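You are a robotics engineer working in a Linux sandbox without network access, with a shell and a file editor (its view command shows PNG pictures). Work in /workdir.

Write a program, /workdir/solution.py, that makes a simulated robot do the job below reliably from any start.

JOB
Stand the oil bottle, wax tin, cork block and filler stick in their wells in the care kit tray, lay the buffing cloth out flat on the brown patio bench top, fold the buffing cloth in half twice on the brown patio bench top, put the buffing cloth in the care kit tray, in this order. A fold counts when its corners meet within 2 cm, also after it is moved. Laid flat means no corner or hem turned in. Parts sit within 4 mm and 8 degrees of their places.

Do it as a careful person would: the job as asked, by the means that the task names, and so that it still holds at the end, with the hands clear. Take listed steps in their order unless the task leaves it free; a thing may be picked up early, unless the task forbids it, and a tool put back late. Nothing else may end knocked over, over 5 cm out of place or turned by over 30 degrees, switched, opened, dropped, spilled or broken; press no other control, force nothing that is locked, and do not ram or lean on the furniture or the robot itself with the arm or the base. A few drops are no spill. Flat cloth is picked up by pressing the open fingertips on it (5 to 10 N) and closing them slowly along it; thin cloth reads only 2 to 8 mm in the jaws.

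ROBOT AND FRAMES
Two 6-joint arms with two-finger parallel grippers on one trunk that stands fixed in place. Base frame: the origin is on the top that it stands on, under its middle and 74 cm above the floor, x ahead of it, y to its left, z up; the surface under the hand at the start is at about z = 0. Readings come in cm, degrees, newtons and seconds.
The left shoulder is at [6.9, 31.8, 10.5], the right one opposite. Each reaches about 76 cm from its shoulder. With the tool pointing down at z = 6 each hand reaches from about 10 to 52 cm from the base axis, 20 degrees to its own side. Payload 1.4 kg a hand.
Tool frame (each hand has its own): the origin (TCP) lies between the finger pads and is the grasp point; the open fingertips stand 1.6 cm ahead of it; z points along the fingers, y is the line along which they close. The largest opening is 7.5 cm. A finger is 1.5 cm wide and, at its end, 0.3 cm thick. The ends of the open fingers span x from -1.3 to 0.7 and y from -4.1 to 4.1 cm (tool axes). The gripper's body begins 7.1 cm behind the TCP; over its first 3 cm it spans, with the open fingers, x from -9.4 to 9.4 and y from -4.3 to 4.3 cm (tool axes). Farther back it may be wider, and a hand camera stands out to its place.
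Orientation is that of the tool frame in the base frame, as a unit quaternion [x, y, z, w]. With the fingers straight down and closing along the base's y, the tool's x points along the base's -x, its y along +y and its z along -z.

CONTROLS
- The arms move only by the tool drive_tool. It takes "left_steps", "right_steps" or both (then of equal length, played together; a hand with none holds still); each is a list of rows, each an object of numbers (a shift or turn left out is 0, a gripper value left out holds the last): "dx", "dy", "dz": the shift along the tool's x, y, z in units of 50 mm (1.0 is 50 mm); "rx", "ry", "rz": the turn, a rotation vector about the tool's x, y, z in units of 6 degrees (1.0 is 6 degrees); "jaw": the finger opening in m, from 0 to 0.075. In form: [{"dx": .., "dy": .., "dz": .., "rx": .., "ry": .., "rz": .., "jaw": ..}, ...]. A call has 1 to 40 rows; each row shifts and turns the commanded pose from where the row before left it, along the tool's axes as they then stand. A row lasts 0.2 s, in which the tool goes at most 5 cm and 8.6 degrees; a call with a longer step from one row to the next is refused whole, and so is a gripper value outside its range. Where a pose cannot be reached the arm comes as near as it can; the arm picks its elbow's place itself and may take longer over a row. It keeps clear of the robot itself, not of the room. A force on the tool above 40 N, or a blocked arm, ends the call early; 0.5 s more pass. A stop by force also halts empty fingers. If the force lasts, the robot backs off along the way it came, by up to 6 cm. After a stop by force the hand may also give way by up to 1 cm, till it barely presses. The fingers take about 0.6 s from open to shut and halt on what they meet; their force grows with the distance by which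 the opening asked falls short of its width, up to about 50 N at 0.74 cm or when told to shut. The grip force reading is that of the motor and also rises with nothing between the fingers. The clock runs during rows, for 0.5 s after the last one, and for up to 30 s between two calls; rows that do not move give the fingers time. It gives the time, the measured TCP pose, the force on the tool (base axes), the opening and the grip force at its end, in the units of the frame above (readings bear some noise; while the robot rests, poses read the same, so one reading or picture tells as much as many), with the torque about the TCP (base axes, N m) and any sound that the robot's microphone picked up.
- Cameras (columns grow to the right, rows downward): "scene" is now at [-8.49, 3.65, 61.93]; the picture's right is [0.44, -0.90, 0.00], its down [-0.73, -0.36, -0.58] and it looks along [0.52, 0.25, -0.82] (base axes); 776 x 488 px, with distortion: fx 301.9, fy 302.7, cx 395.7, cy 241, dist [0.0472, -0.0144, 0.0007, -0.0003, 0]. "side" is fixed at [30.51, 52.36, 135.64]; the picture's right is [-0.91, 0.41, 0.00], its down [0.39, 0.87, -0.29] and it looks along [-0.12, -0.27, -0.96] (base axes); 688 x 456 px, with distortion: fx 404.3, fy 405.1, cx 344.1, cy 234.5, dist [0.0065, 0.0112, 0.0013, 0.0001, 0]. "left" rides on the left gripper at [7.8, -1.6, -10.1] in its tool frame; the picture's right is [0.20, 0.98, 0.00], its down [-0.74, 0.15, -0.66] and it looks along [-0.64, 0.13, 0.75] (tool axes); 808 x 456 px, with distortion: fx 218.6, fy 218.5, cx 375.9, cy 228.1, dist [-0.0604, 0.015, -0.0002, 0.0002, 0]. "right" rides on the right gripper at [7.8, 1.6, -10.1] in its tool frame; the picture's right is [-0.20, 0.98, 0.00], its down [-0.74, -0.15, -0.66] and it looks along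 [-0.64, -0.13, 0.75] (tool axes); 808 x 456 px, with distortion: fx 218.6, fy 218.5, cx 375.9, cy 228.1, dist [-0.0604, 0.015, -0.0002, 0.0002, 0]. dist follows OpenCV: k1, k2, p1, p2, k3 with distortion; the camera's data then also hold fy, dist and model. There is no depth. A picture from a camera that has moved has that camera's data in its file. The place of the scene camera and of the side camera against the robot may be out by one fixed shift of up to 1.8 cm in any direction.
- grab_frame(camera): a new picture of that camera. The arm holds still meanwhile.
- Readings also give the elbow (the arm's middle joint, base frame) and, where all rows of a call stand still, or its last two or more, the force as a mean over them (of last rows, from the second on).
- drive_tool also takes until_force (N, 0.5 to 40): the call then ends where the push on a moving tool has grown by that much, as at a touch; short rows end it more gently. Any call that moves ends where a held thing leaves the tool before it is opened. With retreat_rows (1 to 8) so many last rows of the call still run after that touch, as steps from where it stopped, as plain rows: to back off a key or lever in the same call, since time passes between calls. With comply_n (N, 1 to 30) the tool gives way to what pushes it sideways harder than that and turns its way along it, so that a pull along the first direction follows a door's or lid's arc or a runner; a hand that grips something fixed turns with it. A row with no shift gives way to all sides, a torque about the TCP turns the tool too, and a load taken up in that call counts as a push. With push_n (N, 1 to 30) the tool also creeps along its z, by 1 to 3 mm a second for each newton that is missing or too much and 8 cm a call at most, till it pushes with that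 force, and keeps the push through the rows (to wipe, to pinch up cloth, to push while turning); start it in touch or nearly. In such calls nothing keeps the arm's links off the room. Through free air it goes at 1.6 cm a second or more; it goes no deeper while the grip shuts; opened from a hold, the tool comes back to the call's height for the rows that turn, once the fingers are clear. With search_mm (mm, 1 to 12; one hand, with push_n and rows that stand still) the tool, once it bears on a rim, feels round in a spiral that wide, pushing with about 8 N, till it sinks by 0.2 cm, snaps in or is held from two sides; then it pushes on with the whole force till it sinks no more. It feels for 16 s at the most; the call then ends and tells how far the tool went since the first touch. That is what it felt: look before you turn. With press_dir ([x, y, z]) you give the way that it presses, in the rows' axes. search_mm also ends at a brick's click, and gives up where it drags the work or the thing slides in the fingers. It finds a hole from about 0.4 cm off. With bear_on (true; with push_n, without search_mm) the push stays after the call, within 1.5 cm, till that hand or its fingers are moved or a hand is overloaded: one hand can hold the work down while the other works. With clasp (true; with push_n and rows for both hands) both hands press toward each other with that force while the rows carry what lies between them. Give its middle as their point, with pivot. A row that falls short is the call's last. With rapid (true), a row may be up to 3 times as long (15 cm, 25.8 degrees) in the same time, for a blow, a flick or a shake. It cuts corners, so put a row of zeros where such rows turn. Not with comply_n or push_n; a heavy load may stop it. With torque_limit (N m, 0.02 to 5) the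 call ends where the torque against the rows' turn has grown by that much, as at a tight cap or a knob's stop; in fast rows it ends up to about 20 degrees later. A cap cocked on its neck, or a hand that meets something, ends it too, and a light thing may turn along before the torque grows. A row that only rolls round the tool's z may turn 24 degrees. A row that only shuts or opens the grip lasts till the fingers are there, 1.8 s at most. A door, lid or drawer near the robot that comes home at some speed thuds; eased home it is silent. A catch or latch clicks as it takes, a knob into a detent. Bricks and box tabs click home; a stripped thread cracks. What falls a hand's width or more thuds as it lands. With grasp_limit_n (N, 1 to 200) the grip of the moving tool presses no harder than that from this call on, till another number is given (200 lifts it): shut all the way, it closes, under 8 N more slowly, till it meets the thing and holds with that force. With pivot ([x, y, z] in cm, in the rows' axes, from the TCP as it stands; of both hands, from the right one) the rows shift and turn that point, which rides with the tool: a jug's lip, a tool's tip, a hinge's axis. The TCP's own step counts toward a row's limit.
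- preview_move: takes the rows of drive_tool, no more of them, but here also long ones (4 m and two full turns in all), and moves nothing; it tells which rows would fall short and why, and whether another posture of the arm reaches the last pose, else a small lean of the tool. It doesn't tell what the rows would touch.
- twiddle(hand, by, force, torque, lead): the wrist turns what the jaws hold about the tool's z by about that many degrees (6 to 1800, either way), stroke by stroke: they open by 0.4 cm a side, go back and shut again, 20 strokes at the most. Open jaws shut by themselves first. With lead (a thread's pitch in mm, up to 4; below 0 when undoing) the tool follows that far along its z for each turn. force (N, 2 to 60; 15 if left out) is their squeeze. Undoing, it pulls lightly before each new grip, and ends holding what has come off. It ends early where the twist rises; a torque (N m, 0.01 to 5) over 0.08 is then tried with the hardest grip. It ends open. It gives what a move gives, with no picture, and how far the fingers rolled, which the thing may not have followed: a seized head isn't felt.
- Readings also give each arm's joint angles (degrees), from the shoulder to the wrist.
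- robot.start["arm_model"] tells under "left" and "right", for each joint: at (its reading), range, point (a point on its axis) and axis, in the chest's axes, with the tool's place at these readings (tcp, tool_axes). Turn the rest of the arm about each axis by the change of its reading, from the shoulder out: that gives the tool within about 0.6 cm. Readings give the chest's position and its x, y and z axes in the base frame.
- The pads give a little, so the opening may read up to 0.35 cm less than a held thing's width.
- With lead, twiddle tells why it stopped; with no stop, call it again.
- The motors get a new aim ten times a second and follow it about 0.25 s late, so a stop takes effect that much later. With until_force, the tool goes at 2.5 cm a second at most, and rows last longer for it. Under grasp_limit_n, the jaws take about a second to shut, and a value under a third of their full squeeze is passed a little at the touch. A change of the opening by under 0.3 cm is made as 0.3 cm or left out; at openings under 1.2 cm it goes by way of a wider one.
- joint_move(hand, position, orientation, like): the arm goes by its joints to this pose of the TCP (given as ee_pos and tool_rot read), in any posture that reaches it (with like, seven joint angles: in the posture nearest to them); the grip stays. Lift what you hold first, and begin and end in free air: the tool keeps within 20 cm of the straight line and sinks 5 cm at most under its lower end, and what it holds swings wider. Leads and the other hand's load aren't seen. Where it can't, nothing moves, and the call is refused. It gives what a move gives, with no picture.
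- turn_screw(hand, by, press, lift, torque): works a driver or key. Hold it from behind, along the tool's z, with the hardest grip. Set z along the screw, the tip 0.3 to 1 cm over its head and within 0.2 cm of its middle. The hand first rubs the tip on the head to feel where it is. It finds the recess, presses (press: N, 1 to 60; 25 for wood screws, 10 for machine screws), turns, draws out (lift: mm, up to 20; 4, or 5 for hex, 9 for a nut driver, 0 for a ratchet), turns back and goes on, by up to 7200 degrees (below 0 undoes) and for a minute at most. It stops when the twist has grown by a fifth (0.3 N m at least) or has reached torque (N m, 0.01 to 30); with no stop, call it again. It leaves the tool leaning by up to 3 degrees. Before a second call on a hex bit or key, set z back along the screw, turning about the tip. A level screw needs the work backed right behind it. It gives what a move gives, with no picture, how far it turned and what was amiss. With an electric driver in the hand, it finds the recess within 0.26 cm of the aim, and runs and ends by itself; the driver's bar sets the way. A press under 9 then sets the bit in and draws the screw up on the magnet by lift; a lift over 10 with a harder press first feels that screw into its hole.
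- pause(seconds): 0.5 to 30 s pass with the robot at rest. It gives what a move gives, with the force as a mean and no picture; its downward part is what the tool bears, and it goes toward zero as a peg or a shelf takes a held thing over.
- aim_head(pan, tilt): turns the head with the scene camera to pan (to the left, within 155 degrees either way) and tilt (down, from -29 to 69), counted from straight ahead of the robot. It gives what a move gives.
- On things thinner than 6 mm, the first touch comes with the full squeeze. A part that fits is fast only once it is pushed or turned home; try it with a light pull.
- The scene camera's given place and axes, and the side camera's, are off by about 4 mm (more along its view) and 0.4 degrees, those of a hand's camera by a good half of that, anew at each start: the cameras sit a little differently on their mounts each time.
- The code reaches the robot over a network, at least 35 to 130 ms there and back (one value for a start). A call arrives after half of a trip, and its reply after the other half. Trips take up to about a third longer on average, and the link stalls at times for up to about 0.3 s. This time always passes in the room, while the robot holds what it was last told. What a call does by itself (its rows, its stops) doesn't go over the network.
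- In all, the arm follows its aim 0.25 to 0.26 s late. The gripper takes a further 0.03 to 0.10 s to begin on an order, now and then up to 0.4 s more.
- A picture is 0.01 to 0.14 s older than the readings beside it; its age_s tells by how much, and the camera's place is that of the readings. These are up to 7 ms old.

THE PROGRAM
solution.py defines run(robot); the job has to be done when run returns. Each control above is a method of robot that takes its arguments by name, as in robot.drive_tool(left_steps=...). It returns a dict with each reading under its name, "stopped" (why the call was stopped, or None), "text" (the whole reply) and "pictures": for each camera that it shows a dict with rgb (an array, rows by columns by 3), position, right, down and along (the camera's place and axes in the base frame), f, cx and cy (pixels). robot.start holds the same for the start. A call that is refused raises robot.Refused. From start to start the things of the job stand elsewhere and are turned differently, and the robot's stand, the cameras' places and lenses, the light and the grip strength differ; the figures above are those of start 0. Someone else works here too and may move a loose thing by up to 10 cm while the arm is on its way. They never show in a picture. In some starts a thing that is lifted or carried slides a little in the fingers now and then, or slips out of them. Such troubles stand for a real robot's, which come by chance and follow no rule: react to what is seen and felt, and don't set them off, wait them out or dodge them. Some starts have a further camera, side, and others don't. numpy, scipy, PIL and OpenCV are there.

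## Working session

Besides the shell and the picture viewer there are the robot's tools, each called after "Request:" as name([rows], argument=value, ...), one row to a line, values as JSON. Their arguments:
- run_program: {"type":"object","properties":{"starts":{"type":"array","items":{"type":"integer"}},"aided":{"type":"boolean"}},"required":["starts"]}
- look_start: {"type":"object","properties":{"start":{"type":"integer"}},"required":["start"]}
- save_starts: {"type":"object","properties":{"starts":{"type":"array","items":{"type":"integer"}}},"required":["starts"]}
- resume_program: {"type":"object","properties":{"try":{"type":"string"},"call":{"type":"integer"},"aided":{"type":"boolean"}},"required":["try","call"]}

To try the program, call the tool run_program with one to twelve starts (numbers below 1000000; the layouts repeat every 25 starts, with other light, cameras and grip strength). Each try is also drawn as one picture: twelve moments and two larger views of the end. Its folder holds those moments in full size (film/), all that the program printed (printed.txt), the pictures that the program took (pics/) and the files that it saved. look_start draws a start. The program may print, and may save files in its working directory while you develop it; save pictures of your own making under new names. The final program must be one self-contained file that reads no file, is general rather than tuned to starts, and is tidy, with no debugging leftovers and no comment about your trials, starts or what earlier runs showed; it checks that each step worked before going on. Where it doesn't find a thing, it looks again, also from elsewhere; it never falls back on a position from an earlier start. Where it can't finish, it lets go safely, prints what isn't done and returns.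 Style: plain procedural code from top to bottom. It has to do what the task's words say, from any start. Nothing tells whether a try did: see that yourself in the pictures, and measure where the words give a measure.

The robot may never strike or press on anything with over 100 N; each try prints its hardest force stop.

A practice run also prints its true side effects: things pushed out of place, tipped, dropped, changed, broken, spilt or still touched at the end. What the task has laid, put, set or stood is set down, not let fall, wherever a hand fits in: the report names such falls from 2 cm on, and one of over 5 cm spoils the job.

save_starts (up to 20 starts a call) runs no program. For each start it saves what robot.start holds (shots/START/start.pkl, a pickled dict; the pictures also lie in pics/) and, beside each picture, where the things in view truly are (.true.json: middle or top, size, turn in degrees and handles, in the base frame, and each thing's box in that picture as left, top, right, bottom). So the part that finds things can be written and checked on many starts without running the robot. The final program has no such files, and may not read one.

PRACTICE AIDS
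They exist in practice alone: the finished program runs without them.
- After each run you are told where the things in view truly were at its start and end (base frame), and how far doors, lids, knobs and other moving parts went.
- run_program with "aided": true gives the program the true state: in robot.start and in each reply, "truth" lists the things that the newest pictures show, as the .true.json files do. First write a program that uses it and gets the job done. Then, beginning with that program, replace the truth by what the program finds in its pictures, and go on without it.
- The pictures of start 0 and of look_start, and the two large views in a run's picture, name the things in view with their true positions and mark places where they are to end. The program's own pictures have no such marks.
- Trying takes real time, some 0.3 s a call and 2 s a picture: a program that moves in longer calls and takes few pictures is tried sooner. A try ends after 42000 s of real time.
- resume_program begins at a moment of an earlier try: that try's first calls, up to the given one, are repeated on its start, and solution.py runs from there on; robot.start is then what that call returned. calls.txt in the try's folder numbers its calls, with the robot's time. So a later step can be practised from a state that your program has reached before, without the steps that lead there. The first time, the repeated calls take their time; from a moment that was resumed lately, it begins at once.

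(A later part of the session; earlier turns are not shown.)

```bash
cd /workdir/dev; cat src/40_motion.py src/20_hand.py
```

```text
# --------------------------------------------------------------------------- moving


class Trouble(Exception):
    """A step didn't go as planned; its text says how."""


def read_pose(reading, hand):
    return np.array(reading[hand + "_ee_pos"], float), Rotation.from_quat(reading[hand + "_tool_rot"]).as_matrix()


def note(job, reading):
    """Keep the readings of a reply."""
    job.reading = reading
    for hand, side in zip(HANDS, (-1, 1)):
        j = reading[hand + "_joint angles"]
        job.q[hand] = np.array([side * j[0], j[1], j[3] - 90, j[4] - 90, -side * (j[5] - 90), -side * j[6]])


def tool(job, hand):
    return true_pose(job, hand, job.q[hand])


def width(job, hand):
    return job.reading[hand + "_width"]


def reachable(job, hand, pose):
    return joints_for(job, hand, pose) is not None


def row_between(a, b):
    shift, turn = a[1].T @ (b[0] - a[0]) / 5, rotvec(a[1].T @ b[1]) / 6
    return dict(zip(("dx", "dy", "dz", "rx", "ry", "rz"), np.r_[shift, turn].round(6).tolist()))


def steps_between(a, b, step, turn):
    return max(norm(b[0] - a[0]) / step, norm(rotvec(a[1].T @ b[1])) / turn)


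def drive(job, rows, **options):
    """Play rows; gives why the call was stopped or fell short, and then the arms are commanded to where they are."""
    try:
        note(job, job.robot.drive_tool(**{hand + "_steps": steps for hand, steps in rows.items()}, **options))
    except job.robot.Refused as refusal:
        raise Trouble(refusal)
    problem = job.reading["stopped"] or next((line for line in job.reading["text"].splitlines() if "out of reach" in line), None)
    if problem:
        job.command.update({hand: read_pose(job.reading, hand) for hand in (HANDS if job.reading["stopped"] else rows)})
    return problem


def send(job, commands, jaws=None, **options):
    """Play equally long lists of commanded poses, splitting the steps that are too long for a row.

    jaws gives a hand's opening, or a list of openings for its steps. Cloth that shifts between the fingers
    stops a call as a lost thing does; then the rest is played on.
    """
    count, openings = len(next(iter(commands.values()))), {hand: np.atleast_1d(opening) for hand, opening in (jaws or {}).items()}
    poses, hands, done, stops = {hand: commands.get(hand, [job.command[hand]] * count) for hand in HANDS}, list(commands), 0, 0
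    while done < count:
        rows, steps, last = {hand: [] for hand in hands}, [], dict(job.command)
        for k in range(done, count):
            pieces = 1 + int(max(steps_between(last[hand], poses[hand][k], 4.8, 8.3) for hand in hands))
            if len(steps) + pieces > 40 and steps:
                break
            steps += [k] * pieces
            for hand in hands:
                between = [blend(last[hand], poses[hand][k], piece / pieces) for piece in range(pieces + 1)]
                rows[hand] += [row_between(a, b) for a, b in zip(between, between[1:])]
                last[hand] = poses[hand][k]
                if hand in openings and (k < len(openings[hand]) or stops and k == done):
                    rows[hand][-pieces]["jaw"] = min(float(openings[hand][min(k, len(openings[hand]) - 1)]), 7.5) / 100
        previous, job.command, done = job.command, last, steps[-1] + 1
        try:
            problem = drive(job, rows, **options)
        except Trouble:
            job.command = previous
            raise
        if problem:
            row = re.search(r"row (\d+).*held thing left", problem)
            if not row or not job.on_cloth or stops > 8:
                raise Trouble(problem)
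            hands, done, stops = HANDS, steps[min(int(row[1]), len(steps)) - 1], stops + 1


def give(hand, q, force):
    """How far the soft joints give way when the fingertips bear down with a force."""
    tips = [tip_of(forward(hand, q + 0.1 * step))[2] for step in np.r_[np.zeros((1, 6)), np.eye(6)]]
    return np.degrees(force * np.degrees((np.array(tips[1:]) - tips[0]) / 0.1) / 100 / STIFFNESS)


def keeps_apart(job, paths, apart=1.2):
    """Whether the arms stay that far apart along these paths, or at least come no nearer than they are."""
    least = min(apart, arm_gap(job, job.q) - 0.3)
    return all(arm_gap(job, {**job.q, **dict(zip(paths, step))}) > least for step in zip(*paths.values()))


def follow(job, paths, jaws=None, forces=None, apart=1.2, **options):
    """Take the joints through equally long paths, each command leading by the joint's friction.

    forces tells for each hand and step how hard the fingertips are to bear down.
    """
    if not keeps_apart(job, paths, apart):
        raise Trouble("the arms would meet")
    commands = {}
    for hand, path in paths.items():
        previous, commanded = job.q[hand], inverse(hand, job.command[hand])
        lead = 0 if commanded is None else np.clip(commanded - previous, -FRICTION_LAG, FRICTION_LAG)
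        commands[hand] = []
        for k, q in enumerate(path):
            aim = q - give(hand, q, forces[hand][k]) if forces else q
            moves = np.abs(aim - previous) > 0.04
            lead, previous = np.where(moves, np.sign(aim - previous) * FRICTION_LAG, lead), np.where(moves, aim, previous)
            commands[hand].append(forward(hand, aim + lead))
    send(job, commands, jaws, **options)


def learn_drift(job, hand, q, share=0.25):
    """After a free move to these joint angles, correct what the arm is believed to be commanded to."""
    wanted, reached = forward(hand, q), forward(hand, job.q[hand])
    miss = np.r_[reached[0] - wanted[0], rotvec(reached[1] @ wanted[1].T)]
    job.command[hand] = nudge(job.command[hand], miss * max(share, 0.8 * (norm(miss[:3]) > 0.6)))
    return norm(miss[:3])


def eased(length):
    """Shares of a way of so many full steps, with shorter steps at both ends."""
    speeds = np.r_[0.35, 0.7, np.ones(max(0, math.ceil(length - 1.8))), 0.6, 0.3] if length > 1 else np.ones(2)
    return np.cumsum(speeds) / speeds.sum()


def must_reach(job, hand, pose):
    q = joints_for(job, hand, pose, -8)
    if q is None:
        raise Trouble(f"the {hand} hand can't reach {pose[0].round(1)}")
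    return np.clip(q, JOINT_LOW, JOINT_HIGH)


def glide(job, routes, step=2.5, jaws=None):
    """Move the hands in straight lines through their routes' poses, in step with each other."""
    routes = {hand: [tool(job, hand), *route] for hand, route in routes.items()}
    legs = np.max([[steps_between(a, b, step, 6) + 1e-6 for a, b in zip(route, route[1:])] for route in routes.values()], axis=0)
    marks = np.interp(eased(legs.sum()) * legs.sum(), np.r_[0, np.cumsum(legs)], np.arange(len(legs) + 1))
    places = [(min(int(mark), len(legs) - 1), mark) for mark in marks]
    follow(job, {hand: [must_reach(job, hand, blend(route[leg], route[leg + 1], mark - leg)) for leg, mark in places]
                 for hand, route in routes.items()}, jaws)


def joint_paths(job, routes, step=3.5):
    """Paths that turn each joint evenly from one pose of a route to the next, in step with each other."""
    stops = {hand: np.array([job.q[hand], *(must_reach(job, hand, pose) for pose in route)]) for hand, route in routes.items()}
    legs = 1e-6
    for hand, qs in stops.items():
        poses = [[forward(hand, q) for q in np.linspace(a, b, 5)] for a, b in zip(qs, qs[1:])]
        legs = np.maximum(legs, [4 * max(steps_between(a, b, step, 7) for a, b in zip(leg, leg[1:])) for leg in poses])
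    marks = eased(legs.sum()) * legs.sum()
    return {hand: np.array([np.interp(marks, np.r_[0, np.cumsum(legs)], joint) for joint in qs.T]).T
            for hand, qs in stops.items()}


def raised(job, hand, pose, height):
    """The pose lifted straight up till the fingertips are at least at that height."""
    tip = tip_of(pose)
    return pose if tip[2] >= height else nearest_pose(job, hand, at_height(tip, height), pose[1], joints_for(job, hand, pose))


def spare_room(job, hand, path, opening):
    """By how much a path clears everything beyond the berth that is wanted; that is less near its two ends."""
    poses = [true_pose(job, hand, q) for q in (job.q[hand], *path)]
    tips, room = np.array([tip_of(pose) for pose in poses]), clearance(job, hand, poses, opening)
    spare = []
    for values, wanted in ((room, 2.5), (tips[:, 2], 6.0)):
        allowed = [values[end] - 0.3 + 0.4 * np.linalg.norm(tips[:, :2] - tips[end, :2], axis=1) for end in (0, -1)]
        spare.append((values - np.minimum(wanted, np.min(allowed, axis=0))).min())
    return min(spare)


def travel(job, goals, jaws=None):
    """Take the hands to their goals through free air, going as high as it takes to clear everything."""
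    options = []
    for height in (0, 8, 10.5, 13, 16, 20, 25, 30):
        paths = joint_paths(job, {hand: [raised(job, hand, pose, height * share) for pose, share in (
            (tool(job, hand), 0.5), (tool(job, hand), 1), (goal, 1), (goal, 0.5), (goal, 0))] for hand, goal in goals.items()})
        options.append((min(spare_room(job, hand, path, max(width(job, hand), (jaws or {}).get(hand, 0)))
                            for hand, path in paths.items()), paths))
        if options[-1][0] >= 0:
            break
    spare, paths = max(options, key=lambda option: option[0])
    if spare < -1.2:
        raise Trouble("there is no free way for the hand")
    if len(goals) == 2 and not keeps_apart(job, paths):
        for hand in HANDS if keeps_apart(job, {"left": paths["left"]}) else HANDS[::-1]:
            travel(job, {hand: goals[hand]}, jaws and {hand: jaws[hand]})
        return
    follow(job, paths, jaws)
    if max(learn_drift(job, hand, path[-1]) for hand, path in paths.items()) > 3.5:
        raise Trouble("a hand didn't get to its place")


def carry(job, routes, axes=None, step=2.5):
    """Move the fingertips in straight lines through points, the tools keeping as near as they can to these axes."""
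    poses = {hand: [] for hand in routes}
    for hand, route in routes.items():
        start, q = tool(job, hand), job.q[hand]
        points = np.array([tip_of(start), *route], float)
        for along in np.arange(1, 3 * len(route) + 1) / 3:
            tip = np.array([np.interp(along, np.arange(len(points)), values) for values in points.T])
            wanted = blend(start, (start[0], axes[hand]), min(1.0, along / min(2, len(route))))[1] if axes else start[1]
            poses[hand].append(nearest_pose(job, hand, tip, wanted, q))
            q = must_reach(job, hand, poses[hand][-1])
    follow(job, joint_paths(job, poses, step))


def come_to(job, goals, step=1.5):
    """Go straight to poses nearby, let the arms settle and learn how far they fall short."""
    glide(job, {hand: [pose] for hand, pose in goals.items()}, step)
    note(job, job.robot.pause(seconds=0.5))
    for hand, pose in goals.items():
        learn_drift(job, hand, must_reach(job, hand, pose), 0.5)


def set_jaws(job, openings, **options):
    """Open or shut the fingers of still hands through these lists of openings."""
    send(job, {hand: [job.command[hand]] * len(steps) for hand, steps in openings.items()}, openings, **options)


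def bearing(hand, point):
    return heading(point[:2] - ARM_BASE[hand][:2])


def within_reach(job, hand, pose, margin=4.0):
    """The pose, with the tool tipped outward by as little as it takes for the arm to get there."""
    axis = -rot_z(bearing(hand, pose[0]))[:, 1]
    for tip in np.arange(0, 100, 1.5):
        tipped = pose[0], rot(axis * tip) @ pose[1]
        if joints_for(job, hand, tipped, margin) is not None:
            return tipped
    raise Trouble(f"the {hand} hand can't reach {pose[0].round(1)}")


def nearest_pose(job, hand, tip, axes, q=None):
    """The pose with the fingertips at a point whose axes come as near to these as the arm allows without going straight."""
    exact = joints_for(job, hand, tip_pose(tip, axes), 7)
    if exact is not None and exact[2] > STRETCHED:
        return tip_pose(tip, axes)
    low, high = joint_low(tip[2] + 1.6) + 7, JOINT_HIGH - 7
    q = np.array([bearing(hand, tip), 20, -10, -60, 0, 0]) if q is None else np.clip(q, low + 0.1, high - 0.1)

    def misfit(q):
        pose = true_pose(job, hand, q)
        out = (pose[0] - pose[1] @ TOOL_OFFSET - ARM_BASE[hand])[:2] @ direction(q[0])
        return np.r_[(tip_of(pose) - tip) * 60, rotvec(pose[1] @ axes.T), 30 * max(0, 5 - out), 2 * max(0, STRETCHED - q[2])]

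    pose = true_pose(job, hand, least_squares(misfit, q, bounds=(low, high), max_nfev=40, ftol=1e-4).x)
    if norm(tip_of(pose) - tip) > 0.5:
        raise Trouble(f"the {hand} hand can't reach {np.round(tip, 1)}")
    return pose


def easy_pose(job, hand, point, roll=0.0, pitch=0.0):
    """The tool at a point, tipped outward by that pitch or as much more as it takes to get there."""
    point = np.asarray(point, float)
    return within_reach(job, hand, (point, rot_z(bearing(hand, point)) @ rot_y(-pitch) @ rot_z(roll) @ DOWN))


def rest_pose(job, hand, angle=None):
    """Raised and turned outward, clear of the work and of the scene camera's view of it."""
    angle = (55 if hand == "left" else -70) if angle is None else angle
    return easy_pose(job, hand, at_height(ARM_BASE[hand][:2] + 30 * direction(angle), 24), pitch=30)


def park(job, hands=HANDS):
    away = {hand: rest_pose(job, hand) for hand in hands if norm(rest_pose(job, hand)[0] - tool(job, hand)[0]) > 3}
    if away:
        travel(job, away)
# --------------------------------------------------------------------------- the hand's shape


def box_corners(xs, ys, zs):
    return np.array([(x, y, z) for x in xs for y in ys for z in zs], float)


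def finger_corners(side, opening):
    """The corners of a finger in the tool's frame: four at its tip, then four at its root."""
    inner = side * opening / 2
    return np.r_[box_corners((-1.2, 0.6), (inner, inner + side * 0.35), (1.6,)),
                 box_corners((-6.2, 1.8), (inner, inner + side * 2.1), (-6.6,))]


def hide_hand(view, mount, opening):
    """Mark the pixels that show the camera's own gripper."""
    body = box_corners((-9.4, 1.2), (-6.0, 6.0), (-7.1, -9.0))
    mask = np.zeros(view.hidden.shape, np.uint8)
    for corners in (finger_corners(1, opening), finger_corners(-1, opening), body):
        cv2.fillConvexPoly(mask, cv2.convexHull(project(view, corners, mount).astype(np.int32)), 1)
    view.hidden = cv2.dilate(mask, np.ones((17, 17))) > 0
    view.hidden[int(project(view, body, mount)[:, 1].min()) + 40:] = True


def hand_points(job, hand, opening):
    """Points all over the fingers, what they hold, the gripper's body and its camera, in the tool's frame."""
    points = [job.load[hand], box_corners(np.linspace(-9.4, 1.2, 7), np.linspace(-4.8, 4.8, 7), (-7.1, -10.0, -13.0)),
              box_corners((-8.0, -4.4, -0.8), (-3.5, 0.0, 3.5), (-16.0, -19.0)),
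              job.mount[hand][0] + box_corners(*[(-1.7, 0.0, 1.7)] * 3)]
    for side in (-1, 1):
        tip, root = finger_corners(side, opening).reshape(2, 4, 3)
        for share in np.linspace(0, 1, 8):
            level = tip + (root - tip) * share
            points += [level, (level[:2] + level[2:]) / 2]
    return np.concatenate(points)


def distance_to(thing, points):
    """How far points are from a thing: a cylinder or a box, with its pose at the middle of its foot."""
    local = (points - thing.pose[0]) @ thing.pose[1]
    if len(thing.size) == 1:
        beyond = np.stack([np.linalg.norm(local[..., :2], axis=-1) - thing.size[0],
                           np.abs(local[..., 2] - thing.height / 2) - thing.height / 2], -1)
    else:
        beyond = np.abs(local) - (*thing.size, thing.height)
    return np.linalg.norm(np.maximum(beyond, 0), axis=-1) + np.minimum(beyond.max(-1), 0)


def obstacles(job):
    """The camera's pole, the arms' feet, the tray's walls and the parts as far as they are known, these with a berth."""
    things = [SimpleNamespace(pose=(at_height(centre, 0), np.eye(3)), size=(radius,), height=height) for centre, radius, height in (
        ((0, 0), 2.5, 70.0), ((0, 0), 5.0, 14.0), (ARM_BASE["left"], 7.4, 17.0), (ARM_BASE["right"], 7.4, 17.0))]
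    things += [SimpleNamespace(pose=compose(job.tray, (at_height(centre, 0), np.eye(3))), size=half, height=TRAY_HEIGHT)
               for centre, half in TRAY_WALLS if job.tray]
    return things + [SimpleNamespace(pose=job.places[part.name], size=np.add(part.size, 0.4), height=part.height + 0.5)
                     for part in PARTS if part.name in job.places]


def wrist_motor(q, pose):
    """The middle of the motor that stands out from the wrist."""
    return place_points(pose, -TOOL_OFFSET) + rot_z(q[0]) @ rot_y(sum(q[1:4])) @ (5.6, 0, -0.9)


def clearance(job, hand, poses, opening):
    """The least distance between the hand and the things around, for each of these poses."""
    points = hand_points(job, hand, opening)
    may_touch = (points[:, 2] > -3) & (np.arange(len(points)) >= len(job.load[hand]))
    points = np.array([place_points(pose, points) for pose in poses])
    joints = [inverse(hand, pose) for pose in poses]
    motors = np.array([pose[0] + 30 * UP if q is None else wrist_motor(q, pose) for q, pose in zip(joints, poses)])
    return np.min([points[:, ~may_touch, 2].min(1)] + [np.minimum(distance_to(thing, points).min(1), distance_to(thing, motors) - 3.4)
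                                                       for thing in obstacles(job)], axis=0)


def arm_gap(job, q):
    """The room between the two arms at these joint angles, each taken as a string of balls."""
    radii, clouds = np.r_[[5.0] * 7, 7.0, 6.5, 5.5, [4.5] * 3, 3.7, 4.2, 4.2, 4.0, 3.7, 2.6, 2.2], []
    for hand in HANDS:
        elbow, wrist, pose = chain(hand, q[hand])
        gripper = [(-4.4, 0, -16.6), (-4.4, 0, -12.1), (-4.4, 0, -8.1), (-2, 0, -4.1), (0, 0, 0), job.mount[hand][0]]
        clouds.append(np.r_[np.linspace(ARM_BASE[hand] + SHOULDER_OUT * rot_z(q[hand][0])[:, 0], elbow, 7),
                            np.linspace(elbow, wrist, 7)[1:], [wrist_motor(q[hand], pose)], place_points(pose, gripper)])
    return (np.linalg.norm(clouds[0][:, None] - clouds[1], axis=-1) - radii[:, None] - radii).min()
```

```bash
cd /workdir; cat runs/167_start130/log.txt | cut -c1-260; cat runs/166_start130/log.txt | cut -c1-260
```

```text
VARIANT run='125_start130',call=7
@0 fold call 1 t 678 open 0.52 cover 0.54 sides [36.2 18.1 36.3 17.9] gaps [0.3 0.3 0.7 0.5] pairs [ 0.4  0.7 34.7 35.  35.3 35.6] w [0.0, 0.0]
   C [[23.8, -35.0, 0.3], [55.7, -20.5, 0.3], [56.4, -20.6, 0.2], [24.1, -34.9, 0.1]]
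  press {'left': 5.0, 'right': 5.0} (array([ 0. , -0. ,  0.3]), [1.7, -4.2, 10.1]) (array([-0.1, -0.3, -0.3]), [0.5, 1.9, 4.0])
@1 fold call 9 t 704 open 0.51 cover 0.54 sides [36.1 18.  36.3 17.9] gaps [0.3 0.2 0.6 0.4] pairs [ 0.4  0.7 34.7 35.  35.2 35.5] w [0.0, 0.0]
   C [[22.3, -32.2, 0.3], [56.6, -25.2, 0.3], [57.2, -25.5, 0.2], [22.6, -32.1, 0.1]]
angle 101.70199738919578 [ 36.51 -11.73] [ 40.16 -29.31]
aim right [ 1.04 -1.17  0.  ] [ 0.21  0.3  -0.56  0.06] 60 0.2
aim left [-0.33  0.27  0.  ] [-0.14  2.03  0.21 -0.29] 96 0.3
aim right [ 2.17 -0.29  0.  ] [ 0.25  0.28 -0.1  -0.33] 95 0.3
  centre left 19.9 19.1 0.1
  centre right 16.6 19.5 -0.0
@2 centred call 19 t 718 open 0.51 pairs [ 0.4  0.7 34.7 35.  35.2 35.5] w [6.24, 6.24]
   C [[22.3, -32.2, 0.3], [56.6, -25.2, 0.3], [57.2, -25.5, 0.2], [22.6, -32.1, 0.1]]
  press {'left': 12.0, 'right': 20.0} (array([0.1, 0.1, 0.4]), [0.0, -0.9, 14.7]) (array([ 0. , -0.2, -0.1]), [1.4, -0.9, 22.1])
pressed   near [-18.   -0.9   0.3] [-17.7  -0.8   0.1] far [17.  -1.   0.3] [17.5 -1.4  0.2] | imb top -1.0 bot -0.2 span 35.0 35.2 p 0.11 w [4.44, 6.22] z [0.4, 0.2] 
  reach [np.float64(17.5), np.float64(17.5)]
gathered  near [-17.3   0.1   0.3] [-17.    0.1   0.1] far [16.2 -0.4  0.3] [16.7 -0.8  0.2] | imb top -1.1 bot -0.3 span 33.5 33.7 p 0.12 w [1.11, 4.6] z [0.3, 0.1] 
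open      near [-17.2   2.8   0.3] [-16.9   2.7   0.1] far [16.2  2.2  0.3] [16.7  1.8  0.2] | imb top -1.0 bot -0.2 span 33.4 33.6 p 0.13 w [0.16, 6.17] z [0.9, 5.1] 
mouth     near [-16.7   3.4   0.3] [-16.5   3.3   0.1] far [16.5  2.8  0.3] [17.1  2.4  0.2] | imb top -0.2 bot 0.5 span 33.3 33.6 p 0.17 w [0.16, 3.46] z [0.9, 1.8] 
in        near [-17.1  -1.2   0.3] [-16.8  -1.2   0.1] far [16.1 -1.7  0.3] [16.7 -2.2  0.2] | imb top -1.0 bot -0.1 span 33.2 33.5 p 0.17 w [0.16, 3.46] z [0.9, 1.8] 
lifted    near [-16.8  -0.6   0.3] [-16.5  -0.7   0.1] far [16.1 -1.3  0.3] [16.6 -1.7  0.2] | imb top -0.7 bot 0.1 span 32.8 33.1 p 0.12 w [0.16, 1.29] z [0.9, 2.3] 
shut      near [-16.8  -0.7   0.3] [-16.5  -0.7   0.1] far [15.4 -1.6  0.3] [16.2 -1.9  0.2] | imb top -1.4 bot -0.3 span 32.2 32.6 p 0.23 w [0.16, 0.38] z [0.9, 2.3] 
tent      near [-14.9  -1.8   0.2] [-14.6  -1.9   0.1] far [13.  -2.9  0.3] [13.6 -3.2  0.1] | imb top -1.9 bot -1.0 span 27.9 28.2 p 0.19 w [0.16, 0.38] z [5.5, 6.9] 
hang      near [-3.5 -1.5  2.4] [-3.2 -1.3  2.5] far [-0.1 -5.3  9.2] [-0.1 -5.   7.1] | imb top -3.6 bot -3.2 span 3.4 3.1 p -0.15 w [0.16, 0.38] z [18.1, 18.7] 
  x axis [-0.7   0.19 -0.69] z [ 0.39  0.91 -0.14] [[54.7, -30.2, 2.4], [58.8, -33.2, 9.2], [58.8, -32.9, 7.1], [55.0, -29.9, 2.5]]
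laid      near [11.9 -5.2  0.1] [13.2 -4.8  0.1] far [ 8.2 -6.4  0.4] [ 9.6 -7.1  0.5] | imb top 20.1 bot 22.8 span -3.6 -3.5 p 0.05 w [0.16, 0.38] z [4.6, 5.6] 
[[43.2, -30.6, 0.1], [39.9, -32.5, 0.4], [41.4, -32.9, 0.5], [44.4, -30.0, 0.1]]
out       near [12.2 -0.1  0.1] [13.6  0.1  0.1] far [ 8.6 -1.2  0.3] [ 9.9 -1.9  0.5] | imb top 20.8 bot 23.5 span -3.6 -3.7 p -0.04 w [0.16, 1.96] z [4.5, 6.2] 
@3 fold call 58 t 771 open 0.26 cover 0.27 sides [18.8 17.3 16.5 20.8] gaps [2.2 0.7 0.2 1.4] pairs [1.4 1.5 2.9 3.7 4.1 5.1] w [3.98, 1.96]
   C [[42.8, -30.5, 0.1], [39.6, -32.3, 0.3], [41.0, -32.7, 0.4], [44.1, -30.0, 0.1]]
END nearTop-> [1.3 0.5 0. ] [-3.2 -1.8  0.2] [-1.8 -2.2  0.3]
VARIANT run='125_start130',call=7,inL=.8
@0 fold call 1 t 678 open 0.52 cover 0.54 sides [36.2 18.1 36.3 17.9] gaps [0.3 0.3 0.7 0.5] pairs [ 0.4  0.7 34.7 35.  35.3 35.6] w [0.0, 0.0]
   C [[23.8, -35.0, 0.3], [55.7, -20.5, 0.3], [56.4, -20.6, 0.2], [24.1, -34.9, 0.1]]
  press {'left': 5.0, 'right': 5.0} (array([ 0.1, -0.2,  0.3]), [4.9, -6.1, 10.3]) (array([-0. , -0.4, -0.3]), [-0.5, 2.0, 3.8])
@1 fold call 9 t 704 open 0.51 cover 0.54 sides [36.2 18.1 36.4 17.8] gaps [0.3 0.2 0.6 0.4] pairs [ 0.4  0.8 34.7 35.  35.3 35.6] w [0.0, 0.0]
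   C [[22.4, -32.4, 0.3], [56.5, -24.6, 0.3], [57.2, -24.9, 0.2], [22.7, -32.3, 0.1]]
angle 102.92378725963998 [ 36.16 -11.62] [ 40.17 -29.12]
aim left [-0.29  0.27  0.  ] [-0.09  1.94  0.25 -0.4 ] 98 0.3
aim right [ 2.14 -0.33  0.  ] [ 0.25  0.17  0.01 -0.34] 89 0.2
  centre left 19.4 19.3 -0.0
  centre right 16.9 19.1 0.0
@2 centred call 16 t 712 open 0.51 pairs [ 0.4  0.8 34.7 35.  35.3 35.6] w [7.4, 7.38]
   C [[22.4, -32.4, 0.3], [56.5, -24.6, 0.3], [57.2, -24.9, 0.2], [22.7, -32.3, 0.1]]
  press {'left': 12.0, 'right': 20.0} (array([-0.1,  0. ,  0.3]), [2.6, -2.5, 17.4]) (array([-0.1, -0.1, -0.1]), [1.6, -1.2, 22.5])
pressed   near [-17.9  -0.9   0.3] [-17.6  -0.8   0.1] far [17.1 -0.9  0.3] [17.7 -1.3  0.2] | imb top -0.8 bot 0.1 span 35.0 35.3 p 0.15 w [4.38, 7.36] z [0.3, 0.1] 
gathered  near [-17.2  -0.3   0.3] [-17.   -0.3   0.1] far [16.2 -0.2  0.3] [16.8 -0.6  0.2] | imb top -1.0 bot -0.1 span 33.5 33.8 p 0.17 w [1.17, 5.78] z [0.2, 0.2] 
open      near [-17.1   2.5   0.3] [-16.8   2.5   0.1] far [16.5  2.4  0.3] [17.   2.1  0.2] | imb top -0.6 bot 0.2 span 33.5 33.8 p 0.12 w [0.33, 7.02] z [0.8, 4.9] 
mouth     near [-17.    3.1   0.3] [-16.7   3.    0.1] far [16.4  3.   0.3] [17.1  2.7  0.2] | imb top -0.6 bot 0.3 span 33.4 33.8 p 0.17 w [0.33, 3.52] z [0.9, 2.0] 
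in        near [-16.9  -1.1   0.3] [-16.6  -1.2   0.1] far [16.5 -1.2  0.3] [17.1 -1.6  0.2] | imb top -0.4 bot 0.5 span 33.4 33.8 p 0.17 w [0.33, 3.52] z [0.8, 1.9] 
lifted    near [-17.1  -0.4   0.3] [-16.8  -0.5   0.1] far [16.5 -0.5  0.3] [17.  -0.8  0.2] | imb top -0.6 bot 0.2 span 33.5 33.8 p 0.12 w [0.33, 1.32] z [0.8, 2.2] 
shut      near [-17.1  -0.4   0.3] [-16.8  -0.4   0.1] far [16.4 -0.5  0.3] [17.  -0.8  0.2] | imb top -0.7 bot 0.2 span 33.5 33.8 p 0.11 w [0.33, 0.24] z [0.8, 2.3] 
tent      near [-14.9  -1.6   0.2] [-14.6  -1.7   0.1] far [13.9 -2.2  0.3] [14.4 -2.6  0.1] | imb top -1.0 bot -0.2 span 28.8 29.0 p 0.11 w [0.33, 0.24] z [5.3, 7.7] 
hang      near [-6.2 -3.1  5.6] [-5.9 -2.8  5.5] far [ 0.4 -3.9  5. ] [ 0.  -4.1  4.1] | imb top -5.8 bot -5.9 span 6.6 6.0 p -0.30 w [0.32, 0.24] z [17.5, 19.4] 
  x axis [-0.9   0.39 -0.18] z [ 0.43  0.84 -0.33] [[53.6, -33.2, 5.6], [60.2, -32.6, 5.0], [59.9, -32.8, 4.1], [53.8, -32.9, 5.5]]
SHORT ["right hand out of reach, approached as far as the arm can: row 21 (row 21: the arm would meet the robot's body; short by 0.7 cm and 0.0 degrees)"] [[25.0, -14.0, 6.0], [24.0, -31.0, 7.0]] [[75.0, 21.0, 0.0, 108.0, 8.0, 109.0, -28.0], [-50.0, 13.0, 0.0,
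FAILED 13.,g,rep)
    ~~~~~~^^^^^^^^^^^^^^^^^^^^^^^^^^^
  File "solution.py", line 48, in drape2
    move([((edge-4-s*(edge-31),lane),z,1,35,roll) for s,z,roll in ((.05,14.5,0),(.3,12.5,10),(.55,10,25),(.8,7,40),(1,4.,45))]); rep('laid'); log(corners(job).tolist())
    ~~~~^^^^^^^^^^^^^^^^^^^^^^^^^^^^^^^^^^^^^^^^^^^^^^^^^^^^^^^^^^^^^^^^^^^^^^^^^^^^^^^^^^^^^^^^^^^^^^^^^^^^^^^^^^^^^^^^^^^^^^^
  File "solution.py", line 44, in move
    follow(job,joint_paths(job,routes,2),apart=-1.5)
    ~~~~~~^^^^^^^^^^^^^^^^^^^^^^^^^^^^^^^^^^^^^^^^^^
  File "/workdir/dev/core.py", line 684, in follow
    send(job, commands, jaws, **options)
    ~~~~^^^^^^^^^^^^^^^^^^^^^^^^^^^^^^^^
  File "/workdir/dev/core.py", line 651, in send
    raise Trouble(problem)
core.Trouble: right hand out of reach, approached as far as the arm can: row 21 (row 21: the arm would meet the robot's body; short by 0.7 cm and 0.0 degrees)
```

View /workdir/dev/m2.png

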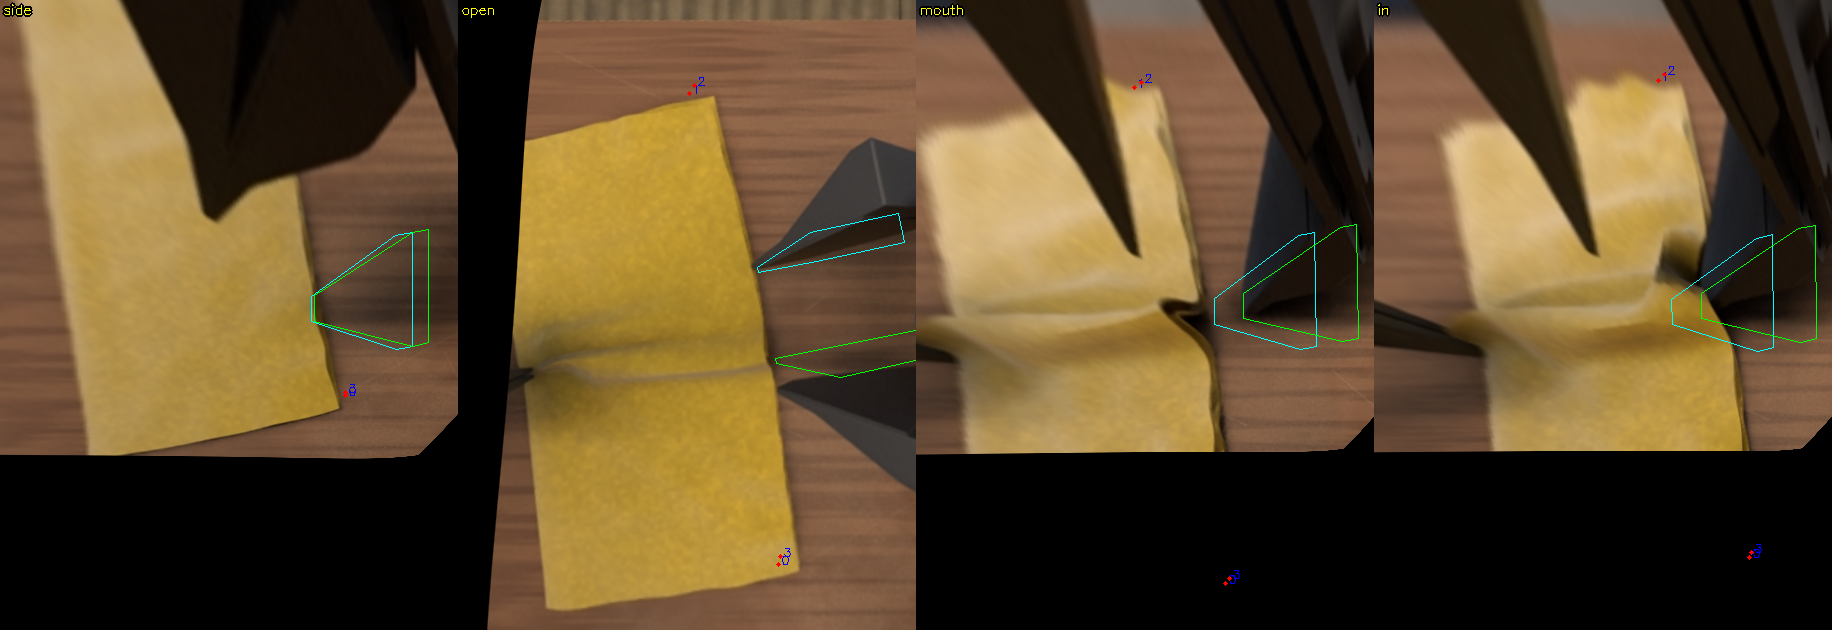

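```bash
cd /workdir/dev; cat x_n1.py; cat t118.py; cat fake.py; sed -n 1,140p src/10_geometry.py
```

```text
import sys; sys.path.insert(0,'/workdir/dev')
from x_lib import *
@guarded
def run(robot,box):
    v=variant(); g=lambda k,d:getattr(v,k,d); job=resume(robot,box,v.run,v.call)
    shape=see_cloth(job); fold,hems,angle=facing_side(shape,125)
    job.hook('fold',shape); C=corners(job); line=wrap(angle-180); X=direction(line+90); R2=np.c_[at_height(X,0),at_height(direction(line+180),0),UP]
    o=np.argsort(C[:,:2]@X); o=[*sorted(o[:2],key=lambda k:-C[k,2]),*sorted(o[2:],key=lambda k:C[k,2])]
    def rep(tag,after=None):
        if tag=='hover':
            note(job,job.robot.pause(seconds=.5))
            for h in HANDS: aim_by_cloth(job,h,shape)
        if tag in('hover','pressed','gathered'): return
        look(job,'right',tag); C=corners(job)[o]; D=np.linalg.norm(C[:,None]-C,axis=-1)
        log(tag.ljust(8),'A',C[0],'B C D',*((C[1:]-C[0])@R2).round(1),'MAX',D.max().round(1),'w',[width(job,h) for h in HANDS],'tipR',((tip_of(tool(job,'right'))-C[0])@R2).round(1),'' if 'buffing cloth' in job.robot.seen else 'STALE')
        return C
    q=four_sides(shape); k=np.argsort(q.corners@X); c=q.corners[k[2:]]; c=c[np.argsort(c@direction(line))]; n=q.corners[k[:2]]; n=n[np.argsort(n@direction(line))]
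    a=heading(c[1]-c[0])+90; inL,inR=g('inL',1.7),g('inR',2.1); depth=g('depth',5.2)
    E={'left':(at_height(c[0]+inL*direction(a-90)-.3*direction(a),0),a,g('pL',30)),'right':(at_height(c[1]-inR*direction(a-90)-.3*direction(a),g('zR',.1)),a,g('pR',-30))}
    spots=scoop(job,E,depth,g('thick',.4),g('F',20.),g('op',5.6),rep); rep('shut')
    line=a-90; first={h:tip_of(spots[h])[:2] for h in HANDS}
    last={'left':n[0]+inL*direction(line)+(depth+.3)*X,'right':n[1]-inR*direction(line)+(depth+.3)*X}
    lean=g('lean',45)
    def pose(h,s,z,l,off=0,q=None): return nearest_pose(job,h,at_height(first[h]+s*(last[h]-first[h])+off*X,z),rot(at_height(l*direction(line),0))@attitude(line,E[h][2]),job.q[h] if q is None else q)
    def move(stops,jaws=None,step=2.):
        routes={h:[] for h in HANDS}
        for st,h in itertools.product(stops,HANDS): routes[h].append(pose(h,*st,q=must_reach(job,h,routes[h][-1]) if routes[h] else None))
        follow(job,joint_paths(job,routes,step),jaws,apart=-1.5)
    H=g('H',10)
    move([(.03,3,0),(.12,.65*H,.2*lean),(.3,.92*H,.4*lean),(.5,H,.6*lean)]); rep('top')
    if not all(holds_cloth(job,h) for h in HANDS): return
    move([(.7,.9*H,.8*lean),(.88,.6*H,lean),(1,g('zp',2.2),lean)]); rep('placed'); log('tilt',[tool(job,h)[1][:,2]@R2 for h in HANDS])
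    pickle.dump(SimpleNamespace(**{k:v for k,v in vars(job).items() if k not in('robot','reading','trace','hook')}),open(f'job_{job.robot.calls}.pkl','wb')); log('call',job.robot.calls)
    for op in (1.5,3,4.5,6):
        P={h:tool(job,h) for h in HANDS}; d=(op-width(job,'right'))/2
        follow(job,{h:[must_reach(job,h,(P[h][0]+d*P[h][1][:,1]*np.sign(P[h][1][:2,1]@X),P[h][1]))]*2 for h in HANDS},dict.fromkeys(HANDS,op),apart=-1.5); rep('opened')
    move([(1,4.5,lean*.7,-2),(1,4,lean*.3,-5),(1,6,0,-6)]); rep('off')
    carry(job,{h:[tip_of(tool(job,h))+(0,4*s,6)] for h,s in zip(HANDS,(1,-1))},step=2); C=rep('end')
    shape=see_cloth(job); job.hook('fold',shape)
from fake import *
import x_f1
job=pickle.load(open('/workdir/runs/125_start130/job_7.pkl','rb')); job.trace=lambda *a:None; job.hook=lambda *a:None; job.on_cloth=True; job.edge=62; job.aim=dict.fromkeys(HANDS,np.zeros(3)); F=Fake(job); x_f1.log=print; x_f1.corners=lambda j:np.zeros(1)
def strip(a,c): return shape_of([np.array(c)+s*17.6*direction(a-90)+t*8.9*direction(a) for s,t in ((1,1),(1,-1),(-1,-1),(-1,1))])
x_f1.see_fold=lambda *a:strip(100,(37,-21))
sh=x_f1.turn(job,strip(115,(37,-21)),100,(37,-21)); park(job)
def rep(t): R=np.concatenate(F.rows); F.rows=[]; print(t.ljust(9),R[-1,:6].round(1),'gap %.1f clear'%R[:,6].min(),R[:,7:9].min(0).round(1),job.q['right'].round()); F.rows=[R[-1:]]
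rep('turn'); g=lambda k,d:d
spots,line,*_=x_f1.grip(job,sh,g,rep); print(x_f1.side_axes(-90,60)); x_f1.drape2(job,spots,line,-13,g,rep); rep('end')
"""kinematic stand-in for the robot"""
from dbg import *
class Fake:
    def __init__(s,job):
        s.cmd={h:forward(h,job.q[h]) for h in HANDS}; s.q={h:job.q[h].copy() for h in HANDS}; s.w={h:4. for h in HANDS}; s.t=0; s.calls=0; s.rows=[]; s.pics=[SimpleNamespace(cam='scene')]; s.job=job; s.worst={}
        job.command=dict(s.cmd); job.robot=s; note(job,s.read())
    def read(s):
        r={'text':'','time':s.t,'stopped':None,'head pan, tilt':np.zeros(2)}
        for h,side in zip(HANDS,(-1,1)):
            q=s.q[h]; r[h+'_joint angles']=[side*q[0],q[1],0,q[2]+90,q[3]+90,90-side*q[4],-side*q[5]]; r[h+'_width']=s.w[h]; r[h+'_force']=[0,0,0]
            r[h+'_ee_pos']=forward(h,q)[0]; r[h+'_tool_rot']=Rotation.from_matrix(forward(h,q)[1]).as_quat()
        return r
    def pause(s,seconds): s.t+=seconds; return s.read()
    def drive_tool(s,left_steps=None,right_steps=None,**k):
        n=len(left_steps or right_steps); s.calls+=1; s.t+=.5+.2*n; rows=[]
        for i in range(n):
            for h,st in zip(HANDS,(left_steps,right_steps)):
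                if st:
                    w=st[i]; s.cmd[h]=compose(s.cmd[h],(5*np.array([w.get(k,0) for k in('dx','dy','dz')]),rot(6*np.array([w.get(k,0) for k in('rx','ry','rz')]))))
                    if 'jaw' in w: s.w[h]=max(.24,100*w['jaw'])
            for h in HANDS:
                c=inverse(h,s.cmd[h])
                if c is None: print('BEYOND',h,s.cmd[h][0])
                else: s.q[h]=c-np.clip(c-s.q[h],-FRICTION_LAG,FRICTION_LAG)
            q=s.q; P={h:true_pose(s.job,h,q[h]) for h in HANDS}
            rows.append(np.r_[tip_of(P['left']),tip_of(P['right']),arm_gap(s.job,q),[clearance(s.job,h,[P[h]],s.w[h])[0] for h in HANDS],[math.degrees(math.acos(min(1,-P[h][1][2,2]))) for h in HANDS]])
        s.rows.append(np.array(rows)); return s.read()
def shape_of(poly,cell=.2):
    ground=grid_points((-25,75),(-75,100),cell,.2); mask=np.zeros(ground.shape[:2],np.uint8)
    cv2.fillPoly(mask,[np.round((np.array(poly)-ground[0,0,:2])/cell).astype(np.int32)[:,::-1]],1)
    contour=cv2.findContours(mask,cv2.RETR_EXTERNAL,cv2.CHAIN_APPROX_NONE)[0][0]; points=ground[mask>0][:,:2]
    return SimpleNamespace(outline=ground[contour[:,0,1],contour[:,0,0],:2],points=points,middle=points.mean(0),cover=len(points)*(cell/35)**2,cell=cell,origin=ground[0,0,:2],level=.2,depth=cv2.distanceTransform(mask,cv2.DIST_L2,5)*cell)
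def fake_job(run='033_start3'):
    job=pickle.load(open(f'/workdir/runs/{run}/job_parts.pkl','rb')); job.failed_spots=[]; job.trace=print; job.hook=lambda *a:None; Fake(job); return job
core.stretch=lambda job:hands_apart(job)
core.aim_by_cloth=lambda *a:None; core.cloth_reach=lambda *a:[17.5,17.5]
import dbg; dbg.log=print
# --------------------------------------------------------------------------- geometry


def rot(vector):
    """Rotation matrix of a rotation vector in degrees."""
    return cv2.Rodrigues(np.radians(np.asarray(vector, float)))[0]


def rotvec(matrix):
    """Rotation vector, in degrees, of a rotation matrix."""
    return np.degrees(cv2.Rodrigues(np.ascontiguousarray(matrix, float))[0].ravel())


def rot_x(angle):
    c, s = math.cos(math.radians(angle)), math.sin(math.radians(angle))
    return np.array([[1, 0, 0], [0, c, -s], [0, s, c]])


def rot_y(angle):
    c, s = math.cos(math.radians(angle)), math.sin(math.radians(angle))
    return np.array([[c, 0, s], [0, 1, 0], [-s, 0, c]])


def rot_z(angle):
    c, s = math.cos(math.radians(angle)), math.sin(math.radians(angle))
    return np.array([[c, -s, 0], [s, c, 0], [0, 0, 1]])


def attitude(yaw, pitch=0.0):
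    """Tool axes with level jaws, the fingers tipped from straight down towards the heading yaw."""
    return rot_z(yaw) @ rot_y(-pitch) @ DOWN


def norm(vector):
    return float(np.linalg.norm(vector))


def unit(vector):
    return np.asarray(vector, float) / max(norm(vector), 1e-9)


def heading(vector):
    return math.degrees(math.atan2(vector[1], vector[0]))


def direction(angle):
    return np.array([math.cos(math.radians(angle)), math.sin(math.radians(angle))])


def wrap(angle, period=360.0):
    return (angle + period / 2) % period - period / 2


def at_height(point, z):
    return np.array([point[0], point[1], z], float)


def compose(a, b):
    """Poses are pairs of position and axes; this is pose b, given in frame a, in a's parent frame."""
    return a[0] + a[1] @ b[0], a[1] @ b[1]


def invert(pose):
    return -pose[1].T @ pose[0], pose[1].T


def nudge(pose, change):
    """The pose shifted by change[:3] and turned by change[3:], both in the parent's axes."""
    return pose[0] + change[:3], rot(change[3:6]) @ pose[1]


def blend(a, b, share):
    return a[0] + (b[0] - a[0]) * share, a[1] @ rot(rotvec(a[1].T @ b[1]) * share)


def place_points(pose, points):
    return np.asarray(points) @ pose[1].T + pose[0]


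def grid_points(xs, ys, cell, z=0.0):
    """A level grid of points; x grows with the rows and y with the columns."""
    x, y = np.mgrid[xs[0]:xs[1] + cell / 2:cell, ys[0]:ys[1] + cell / 2:cell]
    return np.stack([x, y, np.full(x.shape, float(z))], -1)


# --------------------------------------------------------------------------- arm model


def tip_pose(point, axes):
    """The tool's pose with the fingertips at a point."""
    return np.asarray(point, float) - axes @ FINGERTIP, axes


def tip_of(pose):
    return pose[0] + pose[1] @ FINGERTIP


def chain(hand, q):
    """Elbow, wrist and tool pose for the joint angles (all zero: upper arm upright, tool down)."""
    axes = rot_z(q[0])
    point = ARM_BASE[hand] + axes[:, 0] * SHOULDER_OUT
    axes = axes @ rot_y(q[1])
    elbow = point + axes[:, 2] * UPPER_ARM
    axes = axes @ rot_y(q[2])
    wrist = elbow + axes @ FOREARM
    axes = axes @ rot_y(q[3])
    point = wrist - axes[:, 2] * WRIST_LINK
    axes = axes @ rot_x(q[4]) @ rot_z(q[5]) @ DOWN
    return elbow, wrist, (point + axes @ TOOL_OFFSET, axes)


def forward(hand, q):
    return chain(hand, q)[2]


def inverse(hand, pose):
    """Joint angles for a tool pose, or None beyond the arm's length."""
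    point = pose[0] - pose[1] @ TOOL_OFFSET - ARM_BASE[hand]
    pan = heading(point)
    m = rot_z(-pan) @ pose[1] @ DOWN
    pitch = math.atan2(m[0, 2], m[2, 2])
    out = math.hypot(point[0], point[1]) - SHOULDER_OUT + WRIST_LINK * math.sin(pitch)
    up = point[2] + WRIST_LINK * math.cos(pitch)
    fore = math.hypot(FOREARM[0], FOREARM[2])
    cosine = (out ** 2 + up ** 2 - UPPER_ARM ** 2 - fore ** 2) / (2 * UPPER_ARM * fore)
    if abs(cosine) > 1:
        return None
    bend = math.acos(cosine)
    shoulder = math.atan2(out, up) - math.atan2(fore * math.sin(bend), UPPER_ARM + fore * cosine)
    elbow = bend - math.atan2(FOREARM[0], FOREARM[2])
    side, roll = -math.asin(max(-1.0, min(1.0, m[1, 2]))), math.atan2(m[1, 0], m[1, 1])
    return np.r_[pan, np.degrees([shoulder, elbow, pitch - shoulder - elbow, side, roll])]


def true_pose(job, hand, q, errors=None):
    """Where the tool really is at these joint readings, by the calibration."""
    errors = job.errors[hand] if errors is None else errors
    position, axes = forward(hand, q + errors[:6])
    return position + errors[6:9], axes
```

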